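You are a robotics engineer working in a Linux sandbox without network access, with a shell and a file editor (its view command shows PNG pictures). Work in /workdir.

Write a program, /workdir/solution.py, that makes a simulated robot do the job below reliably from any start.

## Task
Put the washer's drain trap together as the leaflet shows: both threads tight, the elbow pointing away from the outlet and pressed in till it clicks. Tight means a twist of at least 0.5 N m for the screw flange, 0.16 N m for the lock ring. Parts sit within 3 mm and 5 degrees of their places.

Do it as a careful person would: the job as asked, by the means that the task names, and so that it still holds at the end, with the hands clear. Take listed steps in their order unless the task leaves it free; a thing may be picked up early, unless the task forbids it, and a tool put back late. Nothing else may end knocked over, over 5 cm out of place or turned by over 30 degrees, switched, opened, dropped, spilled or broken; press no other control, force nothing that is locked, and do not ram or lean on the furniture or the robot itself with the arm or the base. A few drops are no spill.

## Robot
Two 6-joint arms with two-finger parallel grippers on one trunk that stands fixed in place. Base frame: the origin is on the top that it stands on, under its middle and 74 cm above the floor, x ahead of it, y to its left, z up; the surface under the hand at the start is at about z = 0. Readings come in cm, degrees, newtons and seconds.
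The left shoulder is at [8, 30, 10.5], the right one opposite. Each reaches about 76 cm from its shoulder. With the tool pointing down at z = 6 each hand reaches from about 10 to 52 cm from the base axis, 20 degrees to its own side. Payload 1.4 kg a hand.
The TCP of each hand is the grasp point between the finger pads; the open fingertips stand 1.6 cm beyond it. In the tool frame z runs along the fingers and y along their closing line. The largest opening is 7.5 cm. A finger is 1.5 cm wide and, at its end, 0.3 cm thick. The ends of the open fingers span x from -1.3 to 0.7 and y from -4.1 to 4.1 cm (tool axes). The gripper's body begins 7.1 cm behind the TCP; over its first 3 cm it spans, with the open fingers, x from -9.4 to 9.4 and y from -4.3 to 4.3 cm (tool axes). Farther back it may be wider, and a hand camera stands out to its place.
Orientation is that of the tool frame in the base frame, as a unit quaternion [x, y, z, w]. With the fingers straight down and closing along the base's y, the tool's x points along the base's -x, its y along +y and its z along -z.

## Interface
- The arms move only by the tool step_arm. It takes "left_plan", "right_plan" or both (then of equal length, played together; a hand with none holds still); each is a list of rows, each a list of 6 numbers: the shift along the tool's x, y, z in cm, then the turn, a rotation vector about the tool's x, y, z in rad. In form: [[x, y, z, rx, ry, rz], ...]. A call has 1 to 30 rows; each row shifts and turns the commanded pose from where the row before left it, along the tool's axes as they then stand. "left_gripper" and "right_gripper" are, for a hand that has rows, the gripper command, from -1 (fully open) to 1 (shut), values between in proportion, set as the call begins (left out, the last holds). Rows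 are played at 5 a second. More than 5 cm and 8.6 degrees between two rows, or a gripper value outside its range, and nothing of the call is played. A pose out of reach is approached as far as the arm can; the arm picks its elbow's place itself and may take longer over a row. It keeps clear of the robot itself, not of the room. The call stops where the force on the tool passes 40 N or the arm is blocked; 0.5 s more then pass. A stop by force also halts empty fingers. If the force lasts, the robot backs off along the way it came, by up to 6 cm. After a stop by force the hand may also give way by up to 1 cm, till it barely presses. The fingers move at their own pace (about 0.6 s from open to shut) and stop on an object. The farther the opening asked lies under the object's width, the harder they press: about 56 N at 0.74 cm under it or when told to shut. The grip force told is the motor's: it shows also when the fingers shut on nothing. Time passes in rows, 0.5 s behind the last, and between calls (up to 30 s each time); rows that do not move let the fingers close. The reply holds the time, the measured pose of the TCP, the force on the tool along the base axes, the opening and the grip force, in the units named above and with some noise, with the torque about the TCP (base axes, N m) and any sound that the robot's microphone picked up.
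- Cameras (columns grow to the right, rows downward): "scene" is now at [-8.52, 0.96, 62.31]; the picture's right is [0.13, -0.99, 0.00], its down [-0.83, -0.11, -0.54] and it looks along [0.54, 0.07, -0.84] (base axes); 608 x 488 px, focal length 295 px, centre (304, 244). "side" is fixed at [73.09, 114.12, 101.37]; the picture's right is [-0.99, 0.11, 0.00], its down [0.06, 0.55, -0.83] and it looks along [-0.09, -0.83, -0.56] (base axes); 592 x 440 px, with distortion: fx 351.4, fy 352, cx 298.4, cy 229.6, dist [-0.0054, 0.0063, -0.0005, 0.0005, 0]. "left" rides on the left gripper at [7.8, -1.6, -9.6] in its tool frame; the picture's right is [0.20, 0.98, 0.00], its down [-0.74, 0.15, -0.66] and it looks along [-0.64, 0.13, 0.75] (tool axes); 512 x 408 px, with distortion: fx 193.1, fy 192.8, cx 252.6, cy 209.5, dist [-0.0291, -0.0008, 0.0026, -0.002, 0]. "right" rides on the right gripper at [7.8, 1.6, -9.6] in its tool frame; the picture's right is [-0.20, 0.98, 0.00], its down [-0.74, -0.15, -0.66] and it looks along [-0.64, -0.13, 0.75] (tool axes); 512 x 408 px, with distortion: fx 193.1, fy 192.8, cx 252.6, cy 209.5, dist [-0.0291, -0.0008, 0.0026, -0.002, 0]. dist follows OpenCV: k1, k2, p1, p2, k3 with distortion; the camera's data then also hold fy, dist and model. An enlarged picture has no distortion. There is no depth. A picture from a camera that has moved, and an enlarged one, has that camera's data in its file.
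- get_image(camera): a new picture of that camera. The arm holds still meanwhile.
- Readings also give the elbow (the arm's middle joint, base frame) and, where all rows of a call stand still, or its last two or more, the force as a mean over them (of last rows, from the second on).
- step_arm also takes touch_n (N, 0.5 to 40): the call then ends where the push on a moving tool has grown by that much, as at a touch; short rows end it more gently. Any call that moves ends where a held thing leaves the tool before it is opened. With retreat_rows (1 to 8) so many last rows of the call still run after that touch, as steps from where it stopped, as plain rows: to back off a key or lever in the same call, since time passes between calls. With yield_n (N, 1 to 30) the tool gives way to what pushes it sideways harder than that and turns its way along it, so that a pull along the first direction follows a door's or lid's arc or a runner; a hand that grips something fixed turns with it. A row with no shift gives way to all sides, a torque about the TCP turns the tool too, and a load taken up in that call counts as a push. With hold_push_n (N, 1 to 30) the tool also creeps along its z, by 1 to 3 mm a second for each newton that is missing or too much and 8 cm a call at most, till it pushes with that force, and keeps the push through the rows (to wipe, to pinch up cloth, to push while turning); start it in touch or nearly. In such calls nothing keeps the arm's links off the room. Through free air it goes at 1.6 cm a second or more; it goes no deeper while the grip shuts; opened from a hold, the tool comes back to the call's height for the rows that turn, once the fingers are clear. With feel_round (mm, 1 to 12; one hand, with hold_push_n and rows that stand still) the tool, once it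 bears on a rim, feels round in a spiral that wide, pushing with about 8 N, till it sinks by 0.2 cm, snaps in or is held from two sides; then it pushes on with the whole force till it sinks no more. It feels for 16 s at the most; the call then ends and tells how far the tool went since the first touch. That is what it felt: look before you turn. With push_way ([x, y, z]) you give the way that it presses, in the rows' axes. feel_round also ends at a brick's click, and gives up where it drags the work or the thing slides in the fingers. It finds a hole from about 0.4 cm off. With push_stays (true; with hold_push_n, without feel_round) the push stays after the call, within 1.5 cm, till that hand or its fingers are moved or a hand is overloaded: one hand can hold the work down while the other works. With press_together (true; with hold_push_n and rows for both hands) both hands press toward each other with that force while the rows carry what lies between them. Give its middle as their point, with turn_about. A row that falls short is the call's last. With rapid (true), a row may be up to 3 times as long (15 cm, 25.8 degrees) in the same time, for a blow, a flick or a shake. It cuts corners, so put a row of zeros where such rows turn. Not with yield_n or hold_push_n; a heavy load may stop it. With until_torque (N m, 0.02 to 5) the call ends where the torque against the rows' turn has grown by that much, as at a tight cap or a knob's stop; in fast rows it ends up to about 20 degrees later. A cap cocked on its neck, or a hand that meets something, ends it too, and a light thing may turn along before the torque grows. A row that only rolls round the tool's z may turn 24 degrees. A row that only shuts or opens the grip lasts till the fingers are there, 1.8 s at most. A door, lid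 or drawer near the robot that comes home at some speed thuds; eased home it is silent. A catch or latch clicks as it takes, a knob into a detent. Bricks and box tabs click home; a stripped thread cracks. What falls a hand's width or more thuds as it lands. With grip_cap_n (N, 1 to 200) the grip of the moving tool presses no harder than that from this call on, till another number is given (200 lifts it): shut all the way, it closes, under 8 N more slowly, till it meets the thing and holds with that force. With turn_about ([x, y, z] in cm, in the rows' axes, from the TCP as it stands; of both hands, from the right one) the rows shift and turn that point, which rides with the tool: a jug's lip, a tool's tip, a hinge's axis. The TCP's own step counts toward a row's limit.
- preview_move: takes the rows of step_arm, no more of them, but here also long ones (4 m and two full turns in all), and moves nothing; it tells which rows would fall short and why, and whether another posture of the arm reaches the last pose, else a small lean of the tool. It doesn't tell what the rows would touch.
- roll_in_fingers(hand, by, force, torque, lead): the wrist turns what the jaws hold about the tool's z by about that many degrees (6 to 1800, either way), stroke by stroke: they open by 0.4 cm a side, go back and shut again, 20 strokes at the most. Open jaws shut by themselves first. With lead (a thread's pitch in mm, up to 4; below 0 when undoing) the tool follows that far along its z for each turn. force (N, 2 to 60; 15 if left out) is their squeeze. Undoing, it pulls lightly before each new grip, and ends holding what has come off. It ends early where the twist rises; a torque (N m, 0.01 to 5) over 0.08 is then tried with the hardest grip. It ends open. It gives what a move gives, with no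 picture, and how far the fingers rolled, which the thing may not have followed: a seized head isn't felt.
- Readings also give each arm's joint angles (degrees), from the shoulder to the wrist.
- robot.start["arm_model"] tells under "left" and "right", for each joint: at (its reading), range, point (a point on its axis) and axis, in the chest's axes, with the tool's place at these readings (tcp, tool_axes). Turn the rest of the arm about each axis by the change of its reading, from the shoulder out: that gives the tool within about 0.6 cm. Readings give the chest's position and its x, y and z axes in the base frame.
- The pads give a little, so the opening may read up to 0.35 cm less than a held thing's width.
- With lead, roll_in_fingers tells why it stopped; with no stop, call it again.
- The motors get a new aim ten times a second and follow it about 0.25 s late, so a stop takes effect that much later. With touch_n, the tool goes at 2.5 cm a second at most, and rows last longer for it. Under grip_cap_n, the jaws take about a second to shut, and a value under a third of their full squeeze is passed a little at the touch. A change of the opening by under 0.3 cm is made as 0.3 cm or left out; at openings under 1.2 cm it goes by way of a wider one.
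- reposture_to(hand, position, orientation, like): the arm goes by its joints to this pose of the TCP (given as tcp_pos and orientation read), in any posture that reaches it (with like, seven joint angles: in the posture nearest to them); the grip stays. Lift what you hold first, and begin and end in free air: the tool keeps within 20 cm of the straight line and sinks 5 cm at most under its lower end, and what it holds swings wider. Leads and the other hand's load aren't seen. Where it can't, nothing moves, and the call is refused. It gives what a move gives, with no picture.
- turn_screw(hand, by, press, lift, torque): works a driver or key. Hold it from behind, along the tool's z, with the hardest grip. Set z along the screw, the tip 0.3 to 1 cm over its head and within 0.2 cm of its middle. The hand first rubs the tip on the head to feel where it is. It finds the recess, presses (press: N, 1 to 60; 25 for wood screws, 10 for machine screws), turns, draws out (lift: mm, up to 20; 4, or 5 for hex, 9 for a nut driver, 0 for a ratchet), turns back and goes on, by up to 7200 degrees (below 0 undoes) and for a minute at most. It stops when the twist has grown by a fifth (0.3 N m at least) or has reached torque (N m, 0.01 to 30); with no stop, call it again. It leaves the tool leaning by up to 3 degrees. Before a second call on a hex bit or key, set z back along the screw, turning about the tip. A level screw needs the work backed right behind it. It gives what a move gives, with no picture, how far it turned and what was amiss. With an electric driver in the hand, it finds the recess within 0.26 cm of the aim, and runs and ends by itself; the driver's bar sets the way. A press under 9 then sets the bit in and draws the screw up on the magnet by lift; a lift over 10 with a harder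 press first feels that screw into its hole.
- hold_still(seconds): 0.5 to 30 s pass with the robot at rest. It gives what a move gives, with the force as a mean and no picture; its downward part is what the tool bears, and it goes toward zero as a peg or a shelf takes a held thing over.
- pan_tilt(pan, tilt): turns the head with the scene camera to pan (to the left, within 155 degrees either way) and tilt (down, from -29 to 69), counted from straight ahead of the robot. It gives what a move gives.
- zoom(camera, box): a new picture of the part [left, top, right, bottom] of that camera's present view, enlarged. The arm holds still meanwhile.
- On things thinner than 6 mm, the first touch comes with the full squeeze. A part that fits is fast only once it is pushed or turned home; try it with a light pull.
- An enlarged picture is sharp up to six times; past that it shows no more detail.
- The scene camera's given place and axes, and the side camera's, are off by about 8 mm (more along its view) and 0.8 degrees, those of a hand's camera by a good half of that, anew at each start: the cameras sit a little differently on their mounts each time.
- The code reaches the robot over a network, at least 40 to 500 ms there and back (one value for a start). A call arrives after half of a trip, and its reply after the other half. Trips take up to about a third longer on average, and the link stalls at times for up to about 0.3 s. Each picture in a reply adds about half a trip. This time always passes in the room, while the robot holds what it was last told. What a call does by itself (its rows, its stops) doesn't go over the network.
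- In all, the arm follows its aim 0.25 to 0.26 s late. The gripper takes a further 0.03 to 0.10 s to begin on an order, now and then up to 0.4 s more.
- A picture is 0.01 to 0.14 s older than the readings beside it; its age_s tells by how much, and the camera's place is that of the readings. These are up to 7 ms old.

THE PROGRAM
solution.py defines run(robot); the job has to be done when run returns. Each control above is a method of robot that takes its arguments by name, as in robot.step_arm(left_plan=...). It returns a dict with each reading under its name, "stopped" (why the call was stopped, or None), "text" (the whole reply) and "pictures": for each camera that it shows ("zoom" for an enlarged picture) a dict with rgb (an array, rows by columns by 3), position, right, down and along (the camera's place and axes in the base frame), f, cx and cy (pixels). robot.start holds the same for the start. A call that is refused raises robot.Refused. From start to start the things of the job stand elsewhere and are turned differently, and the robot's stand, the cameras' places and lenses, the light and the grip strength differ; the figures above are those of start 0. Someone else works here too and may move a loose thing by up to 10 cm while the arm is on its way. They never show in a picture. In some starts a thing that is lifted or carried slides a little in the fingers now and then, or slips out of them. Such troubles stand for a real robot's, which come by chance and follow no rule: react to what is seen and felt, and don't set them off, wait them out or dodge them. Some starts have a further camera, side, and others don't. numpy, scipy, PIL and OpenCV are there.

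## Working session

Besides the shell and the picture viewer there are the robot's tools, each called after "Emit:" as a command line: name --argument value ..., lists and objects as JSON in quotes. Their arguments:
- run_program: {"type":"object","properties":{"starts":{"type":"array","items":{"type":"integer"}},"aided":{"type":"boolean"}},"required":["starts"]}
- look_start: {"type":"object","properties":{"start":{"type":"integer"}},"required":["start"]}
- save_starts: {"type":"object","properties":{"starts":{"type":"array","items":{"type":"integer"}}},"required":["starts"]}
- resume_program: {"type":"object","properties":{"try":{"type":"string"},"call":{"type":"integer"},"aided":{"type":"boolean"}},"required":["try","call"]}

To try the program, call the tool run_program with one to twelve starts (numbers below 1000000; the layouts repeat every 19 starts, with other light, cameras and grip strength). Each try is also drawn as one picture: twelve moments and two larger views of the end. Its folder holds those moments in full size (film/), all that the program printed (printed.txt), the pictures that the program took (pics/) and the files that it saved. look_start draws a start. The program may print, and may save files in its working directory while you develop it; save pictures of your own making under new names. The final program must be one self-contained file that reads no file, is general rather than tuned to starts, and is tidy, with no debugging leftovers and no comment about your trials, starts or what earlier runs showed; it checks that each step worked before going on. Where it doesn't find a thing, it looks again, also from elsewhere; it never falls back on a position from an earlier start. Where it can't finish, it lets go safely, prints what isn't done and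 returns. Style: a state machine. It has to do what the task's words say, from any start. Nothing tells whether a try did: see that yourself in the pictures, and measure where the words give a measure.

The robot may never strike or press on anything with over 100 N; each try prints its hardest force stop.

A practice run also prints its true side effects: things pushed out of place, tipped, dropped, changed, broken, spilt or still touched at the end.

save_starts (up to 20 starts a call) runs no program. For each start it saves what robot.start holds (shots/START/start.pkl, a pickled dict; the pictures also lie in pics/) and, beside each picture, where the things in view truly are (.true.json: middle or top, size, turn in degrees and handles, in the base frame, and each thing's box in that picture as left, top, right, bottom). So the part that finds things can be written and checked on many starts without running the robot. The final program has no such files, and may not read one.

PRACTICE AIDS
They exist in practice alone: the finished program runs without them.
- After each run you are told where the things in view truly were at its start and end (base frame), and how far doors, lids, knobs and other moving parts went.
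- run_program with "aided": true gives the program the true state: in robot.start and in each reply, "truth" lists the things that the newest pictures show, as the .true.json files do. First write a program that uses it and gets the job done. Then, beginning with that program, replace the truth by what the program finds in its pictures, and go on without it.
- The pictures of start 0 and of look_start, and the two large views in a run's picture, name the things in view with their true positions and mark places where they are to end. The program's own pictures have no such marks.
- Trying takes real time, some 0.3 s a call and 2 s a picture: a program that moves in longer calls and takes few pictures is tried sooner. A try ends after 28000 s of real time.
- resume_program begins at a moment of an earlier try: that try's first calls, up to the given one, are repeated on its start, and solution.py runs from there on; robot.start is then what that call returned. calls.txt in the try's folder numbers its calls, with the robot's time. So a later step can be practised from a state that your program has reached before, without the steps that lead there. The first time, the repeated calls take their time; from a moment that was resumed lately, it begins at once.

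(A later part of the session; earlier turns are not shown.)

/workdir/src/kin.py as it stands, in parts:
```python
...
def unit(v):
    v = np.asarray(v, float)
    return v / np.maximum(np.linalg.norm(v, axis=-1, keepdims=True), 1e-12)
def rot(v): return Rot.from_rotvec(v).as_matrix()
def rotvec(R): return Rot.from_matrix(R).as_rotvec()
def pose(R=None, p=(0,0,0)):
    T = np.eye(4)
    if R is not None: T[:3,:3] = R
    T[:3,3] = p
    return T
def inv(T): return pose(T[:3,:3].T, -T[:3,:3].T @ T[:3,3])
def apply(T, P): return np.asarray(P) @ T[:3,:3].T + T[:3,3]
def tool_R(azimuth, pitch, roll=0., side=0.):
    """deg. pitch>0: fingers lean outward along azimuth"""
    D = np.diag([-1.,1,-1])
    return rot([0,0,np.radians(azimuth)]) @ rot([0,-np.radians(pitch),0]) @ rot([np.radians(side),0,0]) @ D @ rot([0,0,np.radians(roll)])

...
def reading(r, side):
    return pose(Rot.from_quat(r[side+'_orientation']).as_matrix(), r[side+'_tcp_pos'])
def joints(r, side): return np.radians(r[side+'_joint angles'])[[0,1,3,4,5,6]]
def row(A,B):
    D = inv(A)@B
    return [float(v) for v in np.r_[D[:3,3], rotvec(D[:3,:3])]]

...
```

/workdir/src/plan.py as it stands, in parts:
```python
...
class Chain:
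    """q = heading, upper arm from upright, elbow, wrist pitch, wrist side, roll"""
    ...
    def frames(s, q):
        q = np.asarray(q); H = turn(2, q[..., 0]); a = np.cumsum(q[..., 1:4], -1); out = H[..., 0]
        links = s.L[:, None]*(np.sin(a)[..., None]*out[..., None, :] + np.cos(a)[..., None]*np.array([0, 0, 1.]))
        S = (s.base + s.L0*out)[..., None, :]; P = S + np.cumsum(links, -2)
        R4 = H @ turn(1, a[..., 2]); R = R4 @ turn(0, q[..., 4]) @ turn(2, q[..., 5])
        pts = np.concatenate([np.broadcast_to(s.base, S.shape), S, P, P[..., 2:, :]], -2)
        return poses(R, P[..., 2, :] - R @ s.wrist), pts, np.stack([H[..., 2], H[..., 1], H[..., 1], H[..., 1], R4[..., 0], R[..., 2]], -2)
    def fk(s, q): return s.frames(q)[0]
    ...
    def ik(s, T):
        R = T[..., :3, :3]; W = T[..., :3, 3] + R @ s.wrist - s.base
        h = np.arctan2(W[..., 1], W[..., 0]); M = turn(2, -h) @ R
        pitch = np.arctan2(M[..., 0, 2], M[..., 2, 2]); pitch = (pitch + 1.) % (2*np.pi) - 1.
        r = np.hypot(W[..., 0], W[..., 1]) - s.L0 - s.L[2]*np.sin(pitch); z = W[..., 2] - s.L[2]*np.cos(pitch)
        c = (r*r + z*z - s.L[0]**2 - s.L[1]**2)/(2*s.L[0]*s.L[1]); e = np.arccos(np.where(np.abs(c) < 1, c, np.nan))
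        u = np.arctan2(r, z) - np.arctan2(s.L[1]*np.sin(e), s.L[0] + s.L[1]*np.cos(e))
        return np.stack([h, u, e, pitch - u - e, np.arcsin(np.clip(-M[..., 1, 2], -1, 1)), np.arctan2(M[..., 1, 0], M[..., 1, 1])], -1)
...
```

```bash
cd /workdir; cat > tmp/k2.py <<'E'
import sys,pickle; sys.path[:0]=['/workdir/src']
from plan import *
np.set_printoptions(suppress=True,linewidth=190,precision=2)
S=pickle.load(open('tmp/st2.pkl','rb'))
def grav(ch,q):
    T,p,a=ch.frames(q); out=np.zeros(6)
    masses=[(1.5,(p[1]+p[2])/2,1),(1.0,(p[2]+p[3])/2,2),(.4,p[4],3),(.4,p[4]+3*T[:3,2],4),(.7,apply(T,[-3.5,0,-9]),5)]
    for m,c,j in masses:
        for i in range(j+1): out[i]+=np.cross(c-p[i],[0,0,-m*9.81])@a[i]/100
    return out
def vec(x): return pose(rot(x[3:]),x[:3])
def tw(a,p,c): return np.r_[np.cross(a,c-p),a]
def lin(a): return np.r_[a,0,0,0]
def cols(ch,o,M,q,c):
    "world twists (about c) of the camera per parameter"
    T,p,a=ch.frames(q); C=T@M; g=o['g']; J=[tw(a[i],p[i],c) for i in range(6)]; d=np.radians
    F={}
    F['off']=[j*d(s) for j,s in zip(J,(1,1,1,2,2,2.5))]
    F['mount']=[lin(C[:3,i])*.5 for i in range(3)]+[tw(C[:3,i],C[:3,3],c)*d(.6) for i in range(3)]
    F['back']=[j*dr*d(s) for j,dr,s in zip(J,o['dir'],(.2,.2,.2,.4,.4,.7))]
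    F['gsign']=[j*np.tanh(x/.05)*d(.4) for j,x in zip(J,g)]
    F['flex']=[j*x*d(s) for j,x,s in zip(J,g,(0,.15,.25,.6,1.5,2))]
    F['basep']=[lin(e)*.4 for e in np.eye(3)]
    F['baser']=[tw(e,ch.base,c)*d(.4) for e in np.eye(3)[:2]]
    F['len']=[lin(unit(p[i+1]-p[i]))*.2 for i in range(4)]+[lin(a[1])*.2]
    F['axes']=[tw(v,p[i],c)*d(.3) for i in range(1,6) for v in (unit(np.cross(a[i],a[i-1] if i in(1,4,5) else p[i]-p[i-1])),)]+[tw(unit(p[i]-p[i-1]),p[i],c)*d(.3) for i in (2,3)]
    F['gain']=[j*x*.01 for j,x in zip(J,o['dq'])]
    F['ecc']=[j*f(x)*d(.5) for j,x in zip(J,q) for f in (np.sin,np.cos)]
    F['ecc2']=[j*f(2*x)*d(.3) for j,x in zip(J,q) for f in (np.sin,np.cos)]
    F['focal']=[lin(C[:3,2])*((c-C[:3,3])@C[:3,2])*.01]
    F['scale']=[lin(c-C[:3,3])*.01]
    F['sag']=[lin(np.array([0,0,-1.]))*g[1]*.05]
    return F,J
sets=[]
for s,d in S.items():
  for side in('left','right'):
    ch=Chain(d['start'],side); O=[o for o in d['obs'] if o['side']==side and o['q']>.55]; W=pose(None,d['P']); c=W[:3,3]
    if len(O)<10: continue
    M=inv(reading(O[0]['r'],side))@O[0]['given']; Q=[ch.ik(o['given']@inv(M)) for o in O]
    for o,q in zip(O,Q): o['g']=grav(ch,q); o['dir']=np.sign((joints(o['r'],side)-o['prev'])*ch.sign); o['dq']=q-np.mean(Q,0)
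    # linearise about an offset fit
    x=np.zeros(12)
    for it in range(4):
        A=[];b=[];Cs=[];Fs=[];Js=[]
        for o,q in zip(O,Q):
            Mx=M@vec(x[6:]); C=ch.fk(q+x[:6])@Mx; Ct=W@inv(o['T']); E=Ct@inv(C); e=np.r_[apply(E,c)-c,rotvec(E[:3,:3])]
            R6=np.kron(np.eye(2),Ct[:3,:3]); Cv=R6@np.linalg.inv(o['H'])@R6.T
            F,J=cols(ch,o,Mx,q+x[:6],c); Fs.append(F); b.append(e); Cs.append(Cv); Js.append(np.array(J).T)
        sc=np.r_[np.radians([1,1,1,2,2,2.5]),.5,.5,.5,np.radians([.6]*3)]
        A=np.concatenate([np.array(F['off']+F['mount']).T for F in Fs]); Wt=np.tile([1/.2]*3+[1/.01]*3,len(O))
        y=np.concatenate(b)+A@(x/sc)
        if it<3: x=np.linalg.solve(A.T@(A*Wt[:,None]**2)+np.eye(12),A.T@(y*Wt**2))*sc
    sets.append((s,side,Fs,y,Cs,Js))
from scipy.linalg import block_diag
def nll(use,noise=4,jn=.1,show=False,w={}):
    tot=[]
    for s,side,Fs,y,Cs,Js in sets:
        A=np.concatenate([np.array([v*w.get(k,1) for k in use for v in F[k]]).T for F in Fs]); N=block_diag(*[C*noise+J@np.diag(np.radians(jn*np.array([1,1,1,2,2,3]))**2)@J.T for C,J in zip(Cs,Js)])
        K=A@A.T+N; al=np.linalg.solve(K,y); tot.append(.5*y@al+.5*np.linalg.slogdet(K)[1])
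        if show:
            x=A.T@al; i=0; print(s,side)
            for k in use: n=len(Fs[0][k]); print('   ',k,x[i:i+n]); i+=n
            print('   res',np.sqrt(((N@al).reshape(-1,6)**2).mean(0))*[1,1,1,57,57,57])
    return np.array(tot)
use=['off','mount']; 
for rnd in range(6):
    best=min((nll(use,n,j).sum(),n,j) for n in(.5,1,2,4) for j in (.02,.05,.1,.2)); _,n,j=best; b0=nll(use,n,j)
    r={k:nll(use+[k],n,j)-b0 for k in sets[0][2][0] if k not in use}; k=min(r,key=lambda k:r[k].sum())
    print(use,np.round(best,2),{a:round(float(v.sum())) for a,v in r.items()}); use.append(k)
nll(use[:6],n,j,True)
E
time OMP_NUM_THREADS=1 python3 tmp/k2.py
```

```text
['off', 'mount'] [-866.11    4.      0.2 ] {'back': -33, 'gsign': -5, 'flex': 1, 'basep': -30, 'baser': -31, 'len': -3, 'axes': 1, 'gain': -17, 'ecc': -15, 'ecc2': -11, 'focal': 1, 'scale': -3, 'sag': -1}
['off', 'mount', 'back'] [-899.57    4.      0.1 ] {'gsign': -6, 'flex': 0, 'basep': -43, 'baser': -34, 'len': -6, 'axes': -8, 'gain': -12, 'ecc': -14, 'ecc2': -11, 'focal': 1, 'scale': -9, 'sag': -1}
['off', 'mount', 'back', 'basep'] [-942.27    4.      0.1 ] {'gsign': -5, 'flex': 4, 'baser': -17, 'len': -2, 'axes': -3, 'gain': -7, 'ecc': -9, 'ecc2': -7, 'focal': 2, 'scale': -3, 'sag': -2}
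['off', 'mount', 'back', 'basep', 'baser'] [-959.56    4.      0.1 ] {'gsign': -1, 'flex': 6, 'len': -4, 'axes': -2, 'gain': -2, 'ecc': -2, 'ecc2': 2, 'focal': 2, 'scale': -2, 'sag': -3}
['off', 'mount', 'back', 'basep', 'baser', 'len'] [-963.64    4.      0.1 ] {'gsign': -2, 'flex': 7, 'axes': 1, 'gain': 0, 'ecc': 0, 'ecc2': 4, 'focal': 2, 'scale': 1, 'sag': -1}
['off', 'mount', 'back', 'basep', 'baser', 'len', 'gsign'] [-965.15    4.      0.1 ] {'flex': 8, 'axes': 1, 'gain': 5, 'ecc': 5, 'ecc2': 9, 'focal': 2, 'scale': 0, 'sag': 0}
0 left
    off [-0.1  -0.19  0.2   0.91 -0.1   0.51]
    mount [ 0.02  0.04 -1.3   0.82 -0.69 -0.43]
    back [-0.7  -0.18 -0.26 -0.47 -0.98 -1.37]
    basep [ 1.9  -0.11  0.15]
    baser [ 0.99 -0.25]
    len [-0.04 -0.42  0.08 -0.49  0.1 ]
   res [0.19 0.17 0.12 0.32 0.41 0.52]
0 right
    off [-0.15 -0.27 -0.28 -0.21  0.08 -0.83]
    mount [ 0.13  0.65 -0.59 -0.55 -0.17 -0.45]
    back [-0.24  0.02  0.12 -0.96 -1.06 -1.11]
    basep [-0.05  1.11 -0.1 ]
    baser [-1.59  0.7 ]
    len [-0.79 -0.71 -0.52 -0.27  0.16]
   res [0.18 0.2  0.18 0.34 0.53 0.73]
4 left
    off [ 0.06  1.44 -0.49  0.13 -0.43 -0.7 ]
    mount [-0.26  0.01  1.57 -0.68 -0.2  -0.34]
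    back [-0.37  0.19  0.03 -0.47 -0.79 -0.78]
    basep [ 0.16 -0.71  0.41]
    baser [ 0.88 -1.7 ]
    len [-1.16 -0.11 -0.18 -0.78  1.22]
   res [0.21 0.2  0.16 0.38 0.36 0.47]
4 right
    off [ 0.6   0.3   1.04 -0.39  0.75 -1.19]
    mount [-0.5  -0.9  -1.67 -0.42 -0.6  -0.77]
    back [-0.23 -0.63 -1.03 -0.7  -0.92 -0.66]
    basep [ 0.85  0.8  -0.07]
    baser [-0.35 -1.87]
    len [-0.71 -0.21 -0.25 -0.76  0.01]
   res [0.18 0.21 0.13 0.66 0.48 0.49]
11 left
    off [-0.3   0.86 -0.66 -0.24 -0.73 -0.66]
    mount [-0.77 -0.05 -0.73 -0.73 -0.3  -0.21]
    back [-0.76  0.38 -0.12  0.07 -0.27 -0.11]
    basep [-1.35 -0.84  0.22]
    baser [ 0.46 -1.16]
    len [-0.69 -0.98  0.43 -1.22  0.36]
   res [0.09 0.09 0.12 0.18 0.18 0.3 ]
real	0m1.675s
user	0m1.457s
sys	0m0.080s
```

```bash
cd /workdir
cat > solution.py <<'E'
import sys,pickle; sys.path.insert(0,'/workdir/src')
from plan import *
def run(robot):
    s='right'; ch=Chain(robot.start,s); cmd=reading(robot.start,s); log=[]
    def go(q1,n=1,still=0,**kw):
        nonlocal cmd
        q0=ch.ik(cmd); rows=[]
        for t in np.linspace(0,1,n+1)[1:]:
            T=ch.fk(q0+(q1-q0)*t); rows.append(row(cmd,T)); cmd=T
        r=robot.step_arm(right_plan=rows+[[0.]*6]*still,**kw)
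        log.append((q1.copy(),ch.ik(reading(r,s)),r['right_wrist_force'],r['right_torque'],r['t'],r['stopped']))
    q=ch.ik(pose(tool_R(35,24),[33,-10,19]))
    go(q,25); go(q,1); go(q,1,8)
    for rep in range(2):
        for d in [.002]*8+[-.002]*12+[.004]*4:
            q=q+d*np.array([1,1,-1,2,2,2])*(1 if rep==0 else np.array([1,-1,-1,1,-1,1])); go(q)
    T=ch.fk(q)
    for d in [-1]*4+[-.2]*5+[.2]*5+[1]*3:
        T[2,3]+=d; go(ch.ik(T))
    pickle.dump(log,open('log.pkl','wb'))
E
```

```text
(no output)
```

Emit:
run_program --starts '[0,3]' --aided true

```text
start 0: the program ran to its end; ended at 59 s after 68 calls; force stops 0; side effects: none; picture: runs/008_start0/film.png
truly, at the start (base frame, cm): water seal cup middle [44.9, -10.6, 3.7], turned 0.0 degrees; flange gasket middle [40.0, 28.0, 2.4], turned -90.0 degrees; odour pipe middle [40.5, -20.3, 5.6], turned -37.0 degrees; lint basket middle [25.0, 19.5, 3.6], turned -90.0 degrees; rubber bush middle [13.9, 19.7, 1.1], turned -38.0 degrees; screw flange middle [28.5, -15.8, 3.3], turned -90.0 degrees; lock ring middle [21.9, 32.3, 2.6], turned -96.0 degrees; hose elbow middle [16.3, 5.0, 1.7], turned 36.0 degrees; yellow t-shirt middle [35.0, -48.1, 0.2], its own corners (two of the hem, then the upper outer ends) [[51.7, -25.0, 0.2], [18.4, -25.0, 0.2], [9.8, -59.6, 0.3], [60.2, -59.6, 0.3]], the middle of its top edge [35.0, -68.4, 0.2], 100% lying open; trap pot middle [36.5, 7.6, 5.5], turned -90.0 degrees; trap board middle [34.5, 7.0, 1.5], turned -90.0 degrees; trap leaflet middle [62.7, 10.8, 13.3], turned -94.0 degrees
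truly, at the end (base frame, cm): water seal cup middle [44.9, -10.6, 3.7], turned 0.0 degrees; flange gasket middle [40.0, 28.0, 2.4], turned -90.0 degrees; odour pipe middle [40.5, -20.3, 5.6], turned -37.0 degrees; lint basket middle [25.0, 19.5, 3.6], turned -90.0 degrees; rubber bush middle [13.9, 19.7, 1.1], turned -38.0 degrees; screw flange middle [28.5, -15.8, 3.3], turned -90.0 degrees; lock ring middle [21.9, 32.3, 2.6], turned -96.0 degrees; hose elbow middle [16.3, 5.0, 1.7], turned 36.0 degrees; trap pot middle [36.5, 7.6, 5.5], turned -90.0 degrees; trap board middle [34.5, 7.0, 1.5], turned -90.0 degrees; trap leaflet middle [62.7, 10.8, 13.3], turned -94.0 degrees; yellow t-shirt middle [35.0, -48.1, 0.2], its own corners (two of the hem, then the upper outer ends) [[51.7, -25.0, 0.2], [18.4, -25.0, 0.2], [9.8, -59.6, 0.3], [60.2, -59.6, 0.3]], the middle of its top edge [35.0, -68.4, 0.2], 100% lying open

start 3: the program ran to its end; ended at 78 s after 68 calls; force stops 0; side effects: none; picture: runs/008_start3/film.png
truly, at the start (base frame, cm): water seal cup middle [44.7, -8.7, 3.7], turned 51.0 degrees; flange gasket middle [40.0, 28.0, 2.4], turned -90.0 degrees; odour pipe middle [32.4, -8.1, 5.6], turned 96.0 degrees; lint basket middle [15.8, 18.5, 1.8], turned -94.0 degrees; rubber bush middle [18.2, 8.7, 1.1], turned 106.0 degrees; screw flange middle [20.0, -15.7, 3.2], turned 116.0 degrees; lock ring middle [19.7, 34.7, 2.3], turned 161.0 degrees; hose elbow middle [15.2, -0.5, 1.7], turned 28.0 degrees; yellow t-shirt middle [35.0, -48.1, 0.2], its own corners (two of the hem, then the upper outer ends) [[51.7, -25.0, 0.2], [18.4, -25.0, 0.2], [9.8, -59.6, 0.3], [60.2, -59.6, 0.3]], the middle of its top edge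 [35.0, -68.4, 0.2], 100% lying open; trap pot middle [36.5, 7.6, 5.5], turned -90.0 degrees; trap board middle [34.5, 7.0, 1.5], turned -90.0 degrees; trap leaflet middle [61.7, 14.8, 13.3], turned -90.0 degrees
truly, at the end (base frame, cm): water seal cup middle [44.7, -8.7, 3.7], turned 51.0 degrees; flange gasket middle [40.0, 28.0, 2.4], turned -90.0 degrees; odour pipe middle [32.4, -8.1, 5.6], turned 96.0 degrees; lint basket middle [15.8, 18.5, 1.8], turned -94.0 degrees; rubber bush middle [18.2, 8.7, 1.1], turned 106.0 degrees; screw flange middle [20.0, -15.7, 3.2], turned 116.0 degrees; lock ring middle [19.7, 34.7, 2.3], turned 161.0 degrees; hose elbow middle [15.2, -0.5, 1.7], turned 28.0 degrees; trap pot middle [36.5, 7.6, 5.5], turned -90.0 degrees; trap board middle [34.5, 7.0, 1.5], turned -90.0 degrees; trap leaflet middle [61.7, 14.8, 13.3], turned -90.0 degrees; yellow t-shirt middle [35.0, -48.1, 0.2], its own corners (two of the hem, then the upper outer ends) [[51.7, -25.0, 0.2], [18.4, -25.0, 0.2], [9.8, -59.6, 0.3], [60.2, -59.6, 0.3]], the middle of its top edge [35.0, -68.4, 0.2], 100% lying open
```

```bash
cd /workdir; python3 - <<'E'
import pickle,numpy as np
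np.set_printoptions(suppress=True,linewidth=190,precision=2,floatmode='fixed')
L=pickle.load(open('runs/008_start0/log.pkl','rb'))
for i,(qc,qm,f,t,tt,s) in enumerate(L):
    if i<27 or i>50: print(i,np.degrees(qm-qc),np.round(f,1),np.round(t,2))
L=pickle.load(open('runs/008_start3/log.pkl','rb'))
for i,(qc,qm,f,t,tt,s) in enumerate(L):
    if i in(0,2,10,22,26,34,46,50,54,59,64,67): print(i,np.degrees(qm-qc),np.round(f,1),np.round(t,2))
E
```

```text
0 [-0.42  1.10 -0.63  0.82 -0.85 -0.63] [3.70 2.70 3.40] [-0.01  0.07  0.03]
1 [-0.40  0.87 -0.44  0.56 -0.73 -0.64] [3.80 3.20 3.50] [-0.01  0.09  0.03]
2 [-0.39  0.84 -0.39  0.53 -0.73 -0.63] [4.00 2.10 2.80] [-0.01  0.06  0.02]
3 [-0.38  0.78 -0.32  0.37 -0.69 -0.78] [3.30 2.00 2.40] [0.02 0.07 0.06]
4 [-0.47  0.65 -0.19  0.13 -0.89 -0.88] [1.20 0.00 0.40] [ 0.03 -0.02  0.04]
5 [-0.18  0.41  0.10 -0.25 -0.50 -0.47] [1.70 0.30 0.70] [0.04 0.02 0.06]
6 [-0.31  0.28  0.23 -0.48 -0.72 -0.61] [1.40 0.40 0.90] [ 0.01 -0.01  0.04]
7 [-0.36  0.27  0.21 -0.49 -0.71 -0.66] [ 0.10 -0.70 -1.20] [ 0.04 -0.06  0.06]
8 [-0.40  0.15  0.29 -0.57 -0.93 -0.71] [ 0.50 -0.70 -1.10] [ 0.07 -0.02  0.06]
9 [-0.47  0.09  0.33 -0.58 -0.87 -0.43] [ 0.20 -0.40 -2.80] [0.06 0.01 0.07]
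10 [-0.09 -0.07  0.53 -0.68 -0.51 -0.39] [-1.90 -2.70 -1.70] [ 0.04 -0.04  0.05]
11 [ 0.00  0.05  0.41 -0.45 -0.29 -0.19] [-1.00 -1.90 -1.60] [0.06 0.00 0.04]
12 [ 0.09  0.18  0.26 -0.20 -0.07  0.02] [-0.70 -1.00 -0.90] [ 0.04 -0.05  0.00]
13 [0.19 0.31 0.10 0.06 0.16 0.24] [ 0.00 -0.30  0.00] [ 0.05 -0.01 -0.02]
14 [0.08 0.38 0.03 0.24 0.24 0.49] [1.50 1.30 0.60] [-0.06  0.02 -0.04]
15 [ 0.16  0.49 -0.08  0.47  0.43  0.58] [0.00 1.20 1.00] [ 0.00  0.03 -0.08]
16 [ 0.35  0.56 -0.17  0.49  0.76  0.83] [2.80 3.30 2.20] [-0.08  0.07 -0.07]
17 [ 0.21  0.59 -0.12  0.37  0.41  0.43] [1.20 2.60 2.70] [-0.08  0.01 -0.05]
18 [ 0.30  0.77 -0.32  0.70  0.46  0.56] [1.10 3.00 2.10] [-0.02  0.01 -0.06]
19 [ 0.44  0.92 -0.54  0.76  0.77  0.77] [3.30 3.50 2.10] [-0.07  0.04 -0.07]
20 [ 0.49  1.06 -0.70  0.98  0.85  0.85] [3.20 2.70 1.60] [-0.07  0.02 -0.05]
21 [ 0.29  1.18 -0.78  1.09  0.67  0.47] [2.60 2.60 3.00] [-0.03  0.04 -0.06]
22 [ 0.38  1.29 -0.88  1.14  0.81  0.66] [2.20 3.10 2.30] [-0.05  0.01 -0.04]
23 [ 0.13  0.86 -0.43  0.51  0.28  0.20] [3.50 2.70 3.00] [-0.07  0.05 -0.05]
24 [ 0.02  0.57 -0.14 -0.05 -0.12 -0.26] [ 0.80  0.20 -0.50] [0.00 0.04 0.00]
25 [-0.19  0.33  0.11 -0.51 -0.57 -0.71] [ 0.00 -0.10 -0.90] [ 0.03 -0.04  0.03]
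26 [-0.27  0.09  0.36 -0.90 -0.66 -0.62] [-0.20 -1.50 -2.00] [ 0.04 -0.04  0.06]
51 [-0.07  0.87 -0.66  0.99  0.75 -0.66] [4.70 2.80 2.40] [-0.09  0.00  0.00]
52 [-0.05  1.01 -0.60  1.19  0.52 -0.44] [3.90 3.10 2.90] [-0.08 -0.01  0.03]
53 [-0.05  0.85 -0.39  1.03  0.56 -0.45] [3.50 1.70 2.90] [-0.06  0.03  0.02]
54 [-0.08  0.91 -0.84  1.25  0.48 -0.50] [3.00 2.20 2.30] [-0.11  0.03  0.02]
55 [-0.14  0.88 -0.72  0.78  0.36 -0.54] [3.50 2.60 1.70] [-0.09 -0.04 -0.02]
56 [-0.08  0.97 -0.78  0.89  0.45 -0.50] [4.20 2.10 2.50] [-0.10 -0.02  0.04]
57 [-0.12  0.89 -0.72  0.76  0.37 -0.53] [2.50 2.50 2.30] [-0.09  0.03  0.03]
58 [-0.10  1.02 -0.92  0.84  0.35 -0.62] [2.90 2.80 1.70] [-0.06  0.01  0.00]
59 [-0.06  0.84 -0.53  0.63  0.37 -0.57] [3.60 1.90 1.60] [-0.08  0.00  0.02]
60 [-0.06  0.87 -0.09  0.08  0.55 -0.39] [2.60 1.30 0.90] [-0.05  0.01 -0.01]
61 [-0.03  0.82  0.40 -0.39  0.44 -0.45] [1.70 0.70 0.90] [-0.02 -0.01 -0.01]
62 [-0.07  0.79  0.86 -0.82  0.43 -0.48] [ 2.50  1.60 -0.50] [ 0.00 -0.14  0.01]
63 [-0.14  0.85  1.20 -0.75  0.33 -0.65] [ 0.30  0.10 -2.20] [-0.01 -0.08 -0.01]
64 [-0.06  0.79  1.04 -0.65  0.40 -0.58] [-0.40 -0.30 -2.70] [ 0.00 -0.09 -0.02]
65 [-0.02  0.64  0.80 -0.98  0.45 -0.48] [ 0.40 -0.80 -2.70] [ 0.01 -0.07  0.04]
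66 [ 0.03  0.31  1.14 -1.10  0.51 -0.45] [-1.10 -0.80 -2.90] [-0.03 -0.10  0.03]
67 [-0.02  0.05  0.86 -1.08  0.42 -0.52] [-0.80 -1.40 -3.70] [-0.02 -0.10  0.02]
0 [-0.42  0.95 -0.90  1.10 -0.54 -0.58] [4.80 1.50 2.30] [-0.02  0.08  0.05]
2 [-0.37  0.87 -0.76  0.94 -0.49 -0.55] [3.90 1.30 2.50] [-0.04  0.07  0.03]
10 [-0.41  0.04  0.26 -0.57 -0.72 -0.57] [-0.60 -1.80 -1.90] [ 0.05 -0.01  0.07]
22 [ 0.30  0.88 -0.55  0.97  0.37  0.56] [2.40 3.60 1.70] [-0.08  0.06 -0.11]
26 [-0.18 -0.01  0.26 -0.72 -0.42 -0.80] [ 1.70 -0.70 -1.70] [ 0.07 -0.06  0.07]
34 [-0.51  0.74 -0.45 -1.01  0.48 -0.67] [5.00 2.10 1.80] [-0.03 -0.12  0.04]
46 [ 0.33 -0.40  0.40  1.29 -0.89  0.72] [-3.70 -1.50 -2.50] [ 0.03  0.11 -0.05]
50 [-0.22  0.45 -0.57 -0.42  0.71 -0.81] [ 0.70 -0.30  0.10] [ 0.01 -0.08  0.04]
54 [ 0.02  0.73 -0.63  1.28  0.67 -0.18] [4.00 1.90 2.10] [-0.09 -0.01  0.05]
59 [ 0.01  0.80 -0.53  0.93  0.49 -0.16] [4.10 3.20 1.30] [-0.06  0.03  0.01]
64 [-0.08  0.63  1.04 -0.89  0.36 -0.26] [-0.60 -1.70 -2.00] [-0.01 -0.08 -0.01]
67 [-0.08 -0.16  1.24 -1.35  0.51 -0.22] [-0.50 -1.00 -3.50] [ 0.02 -0.08  0.01]
```

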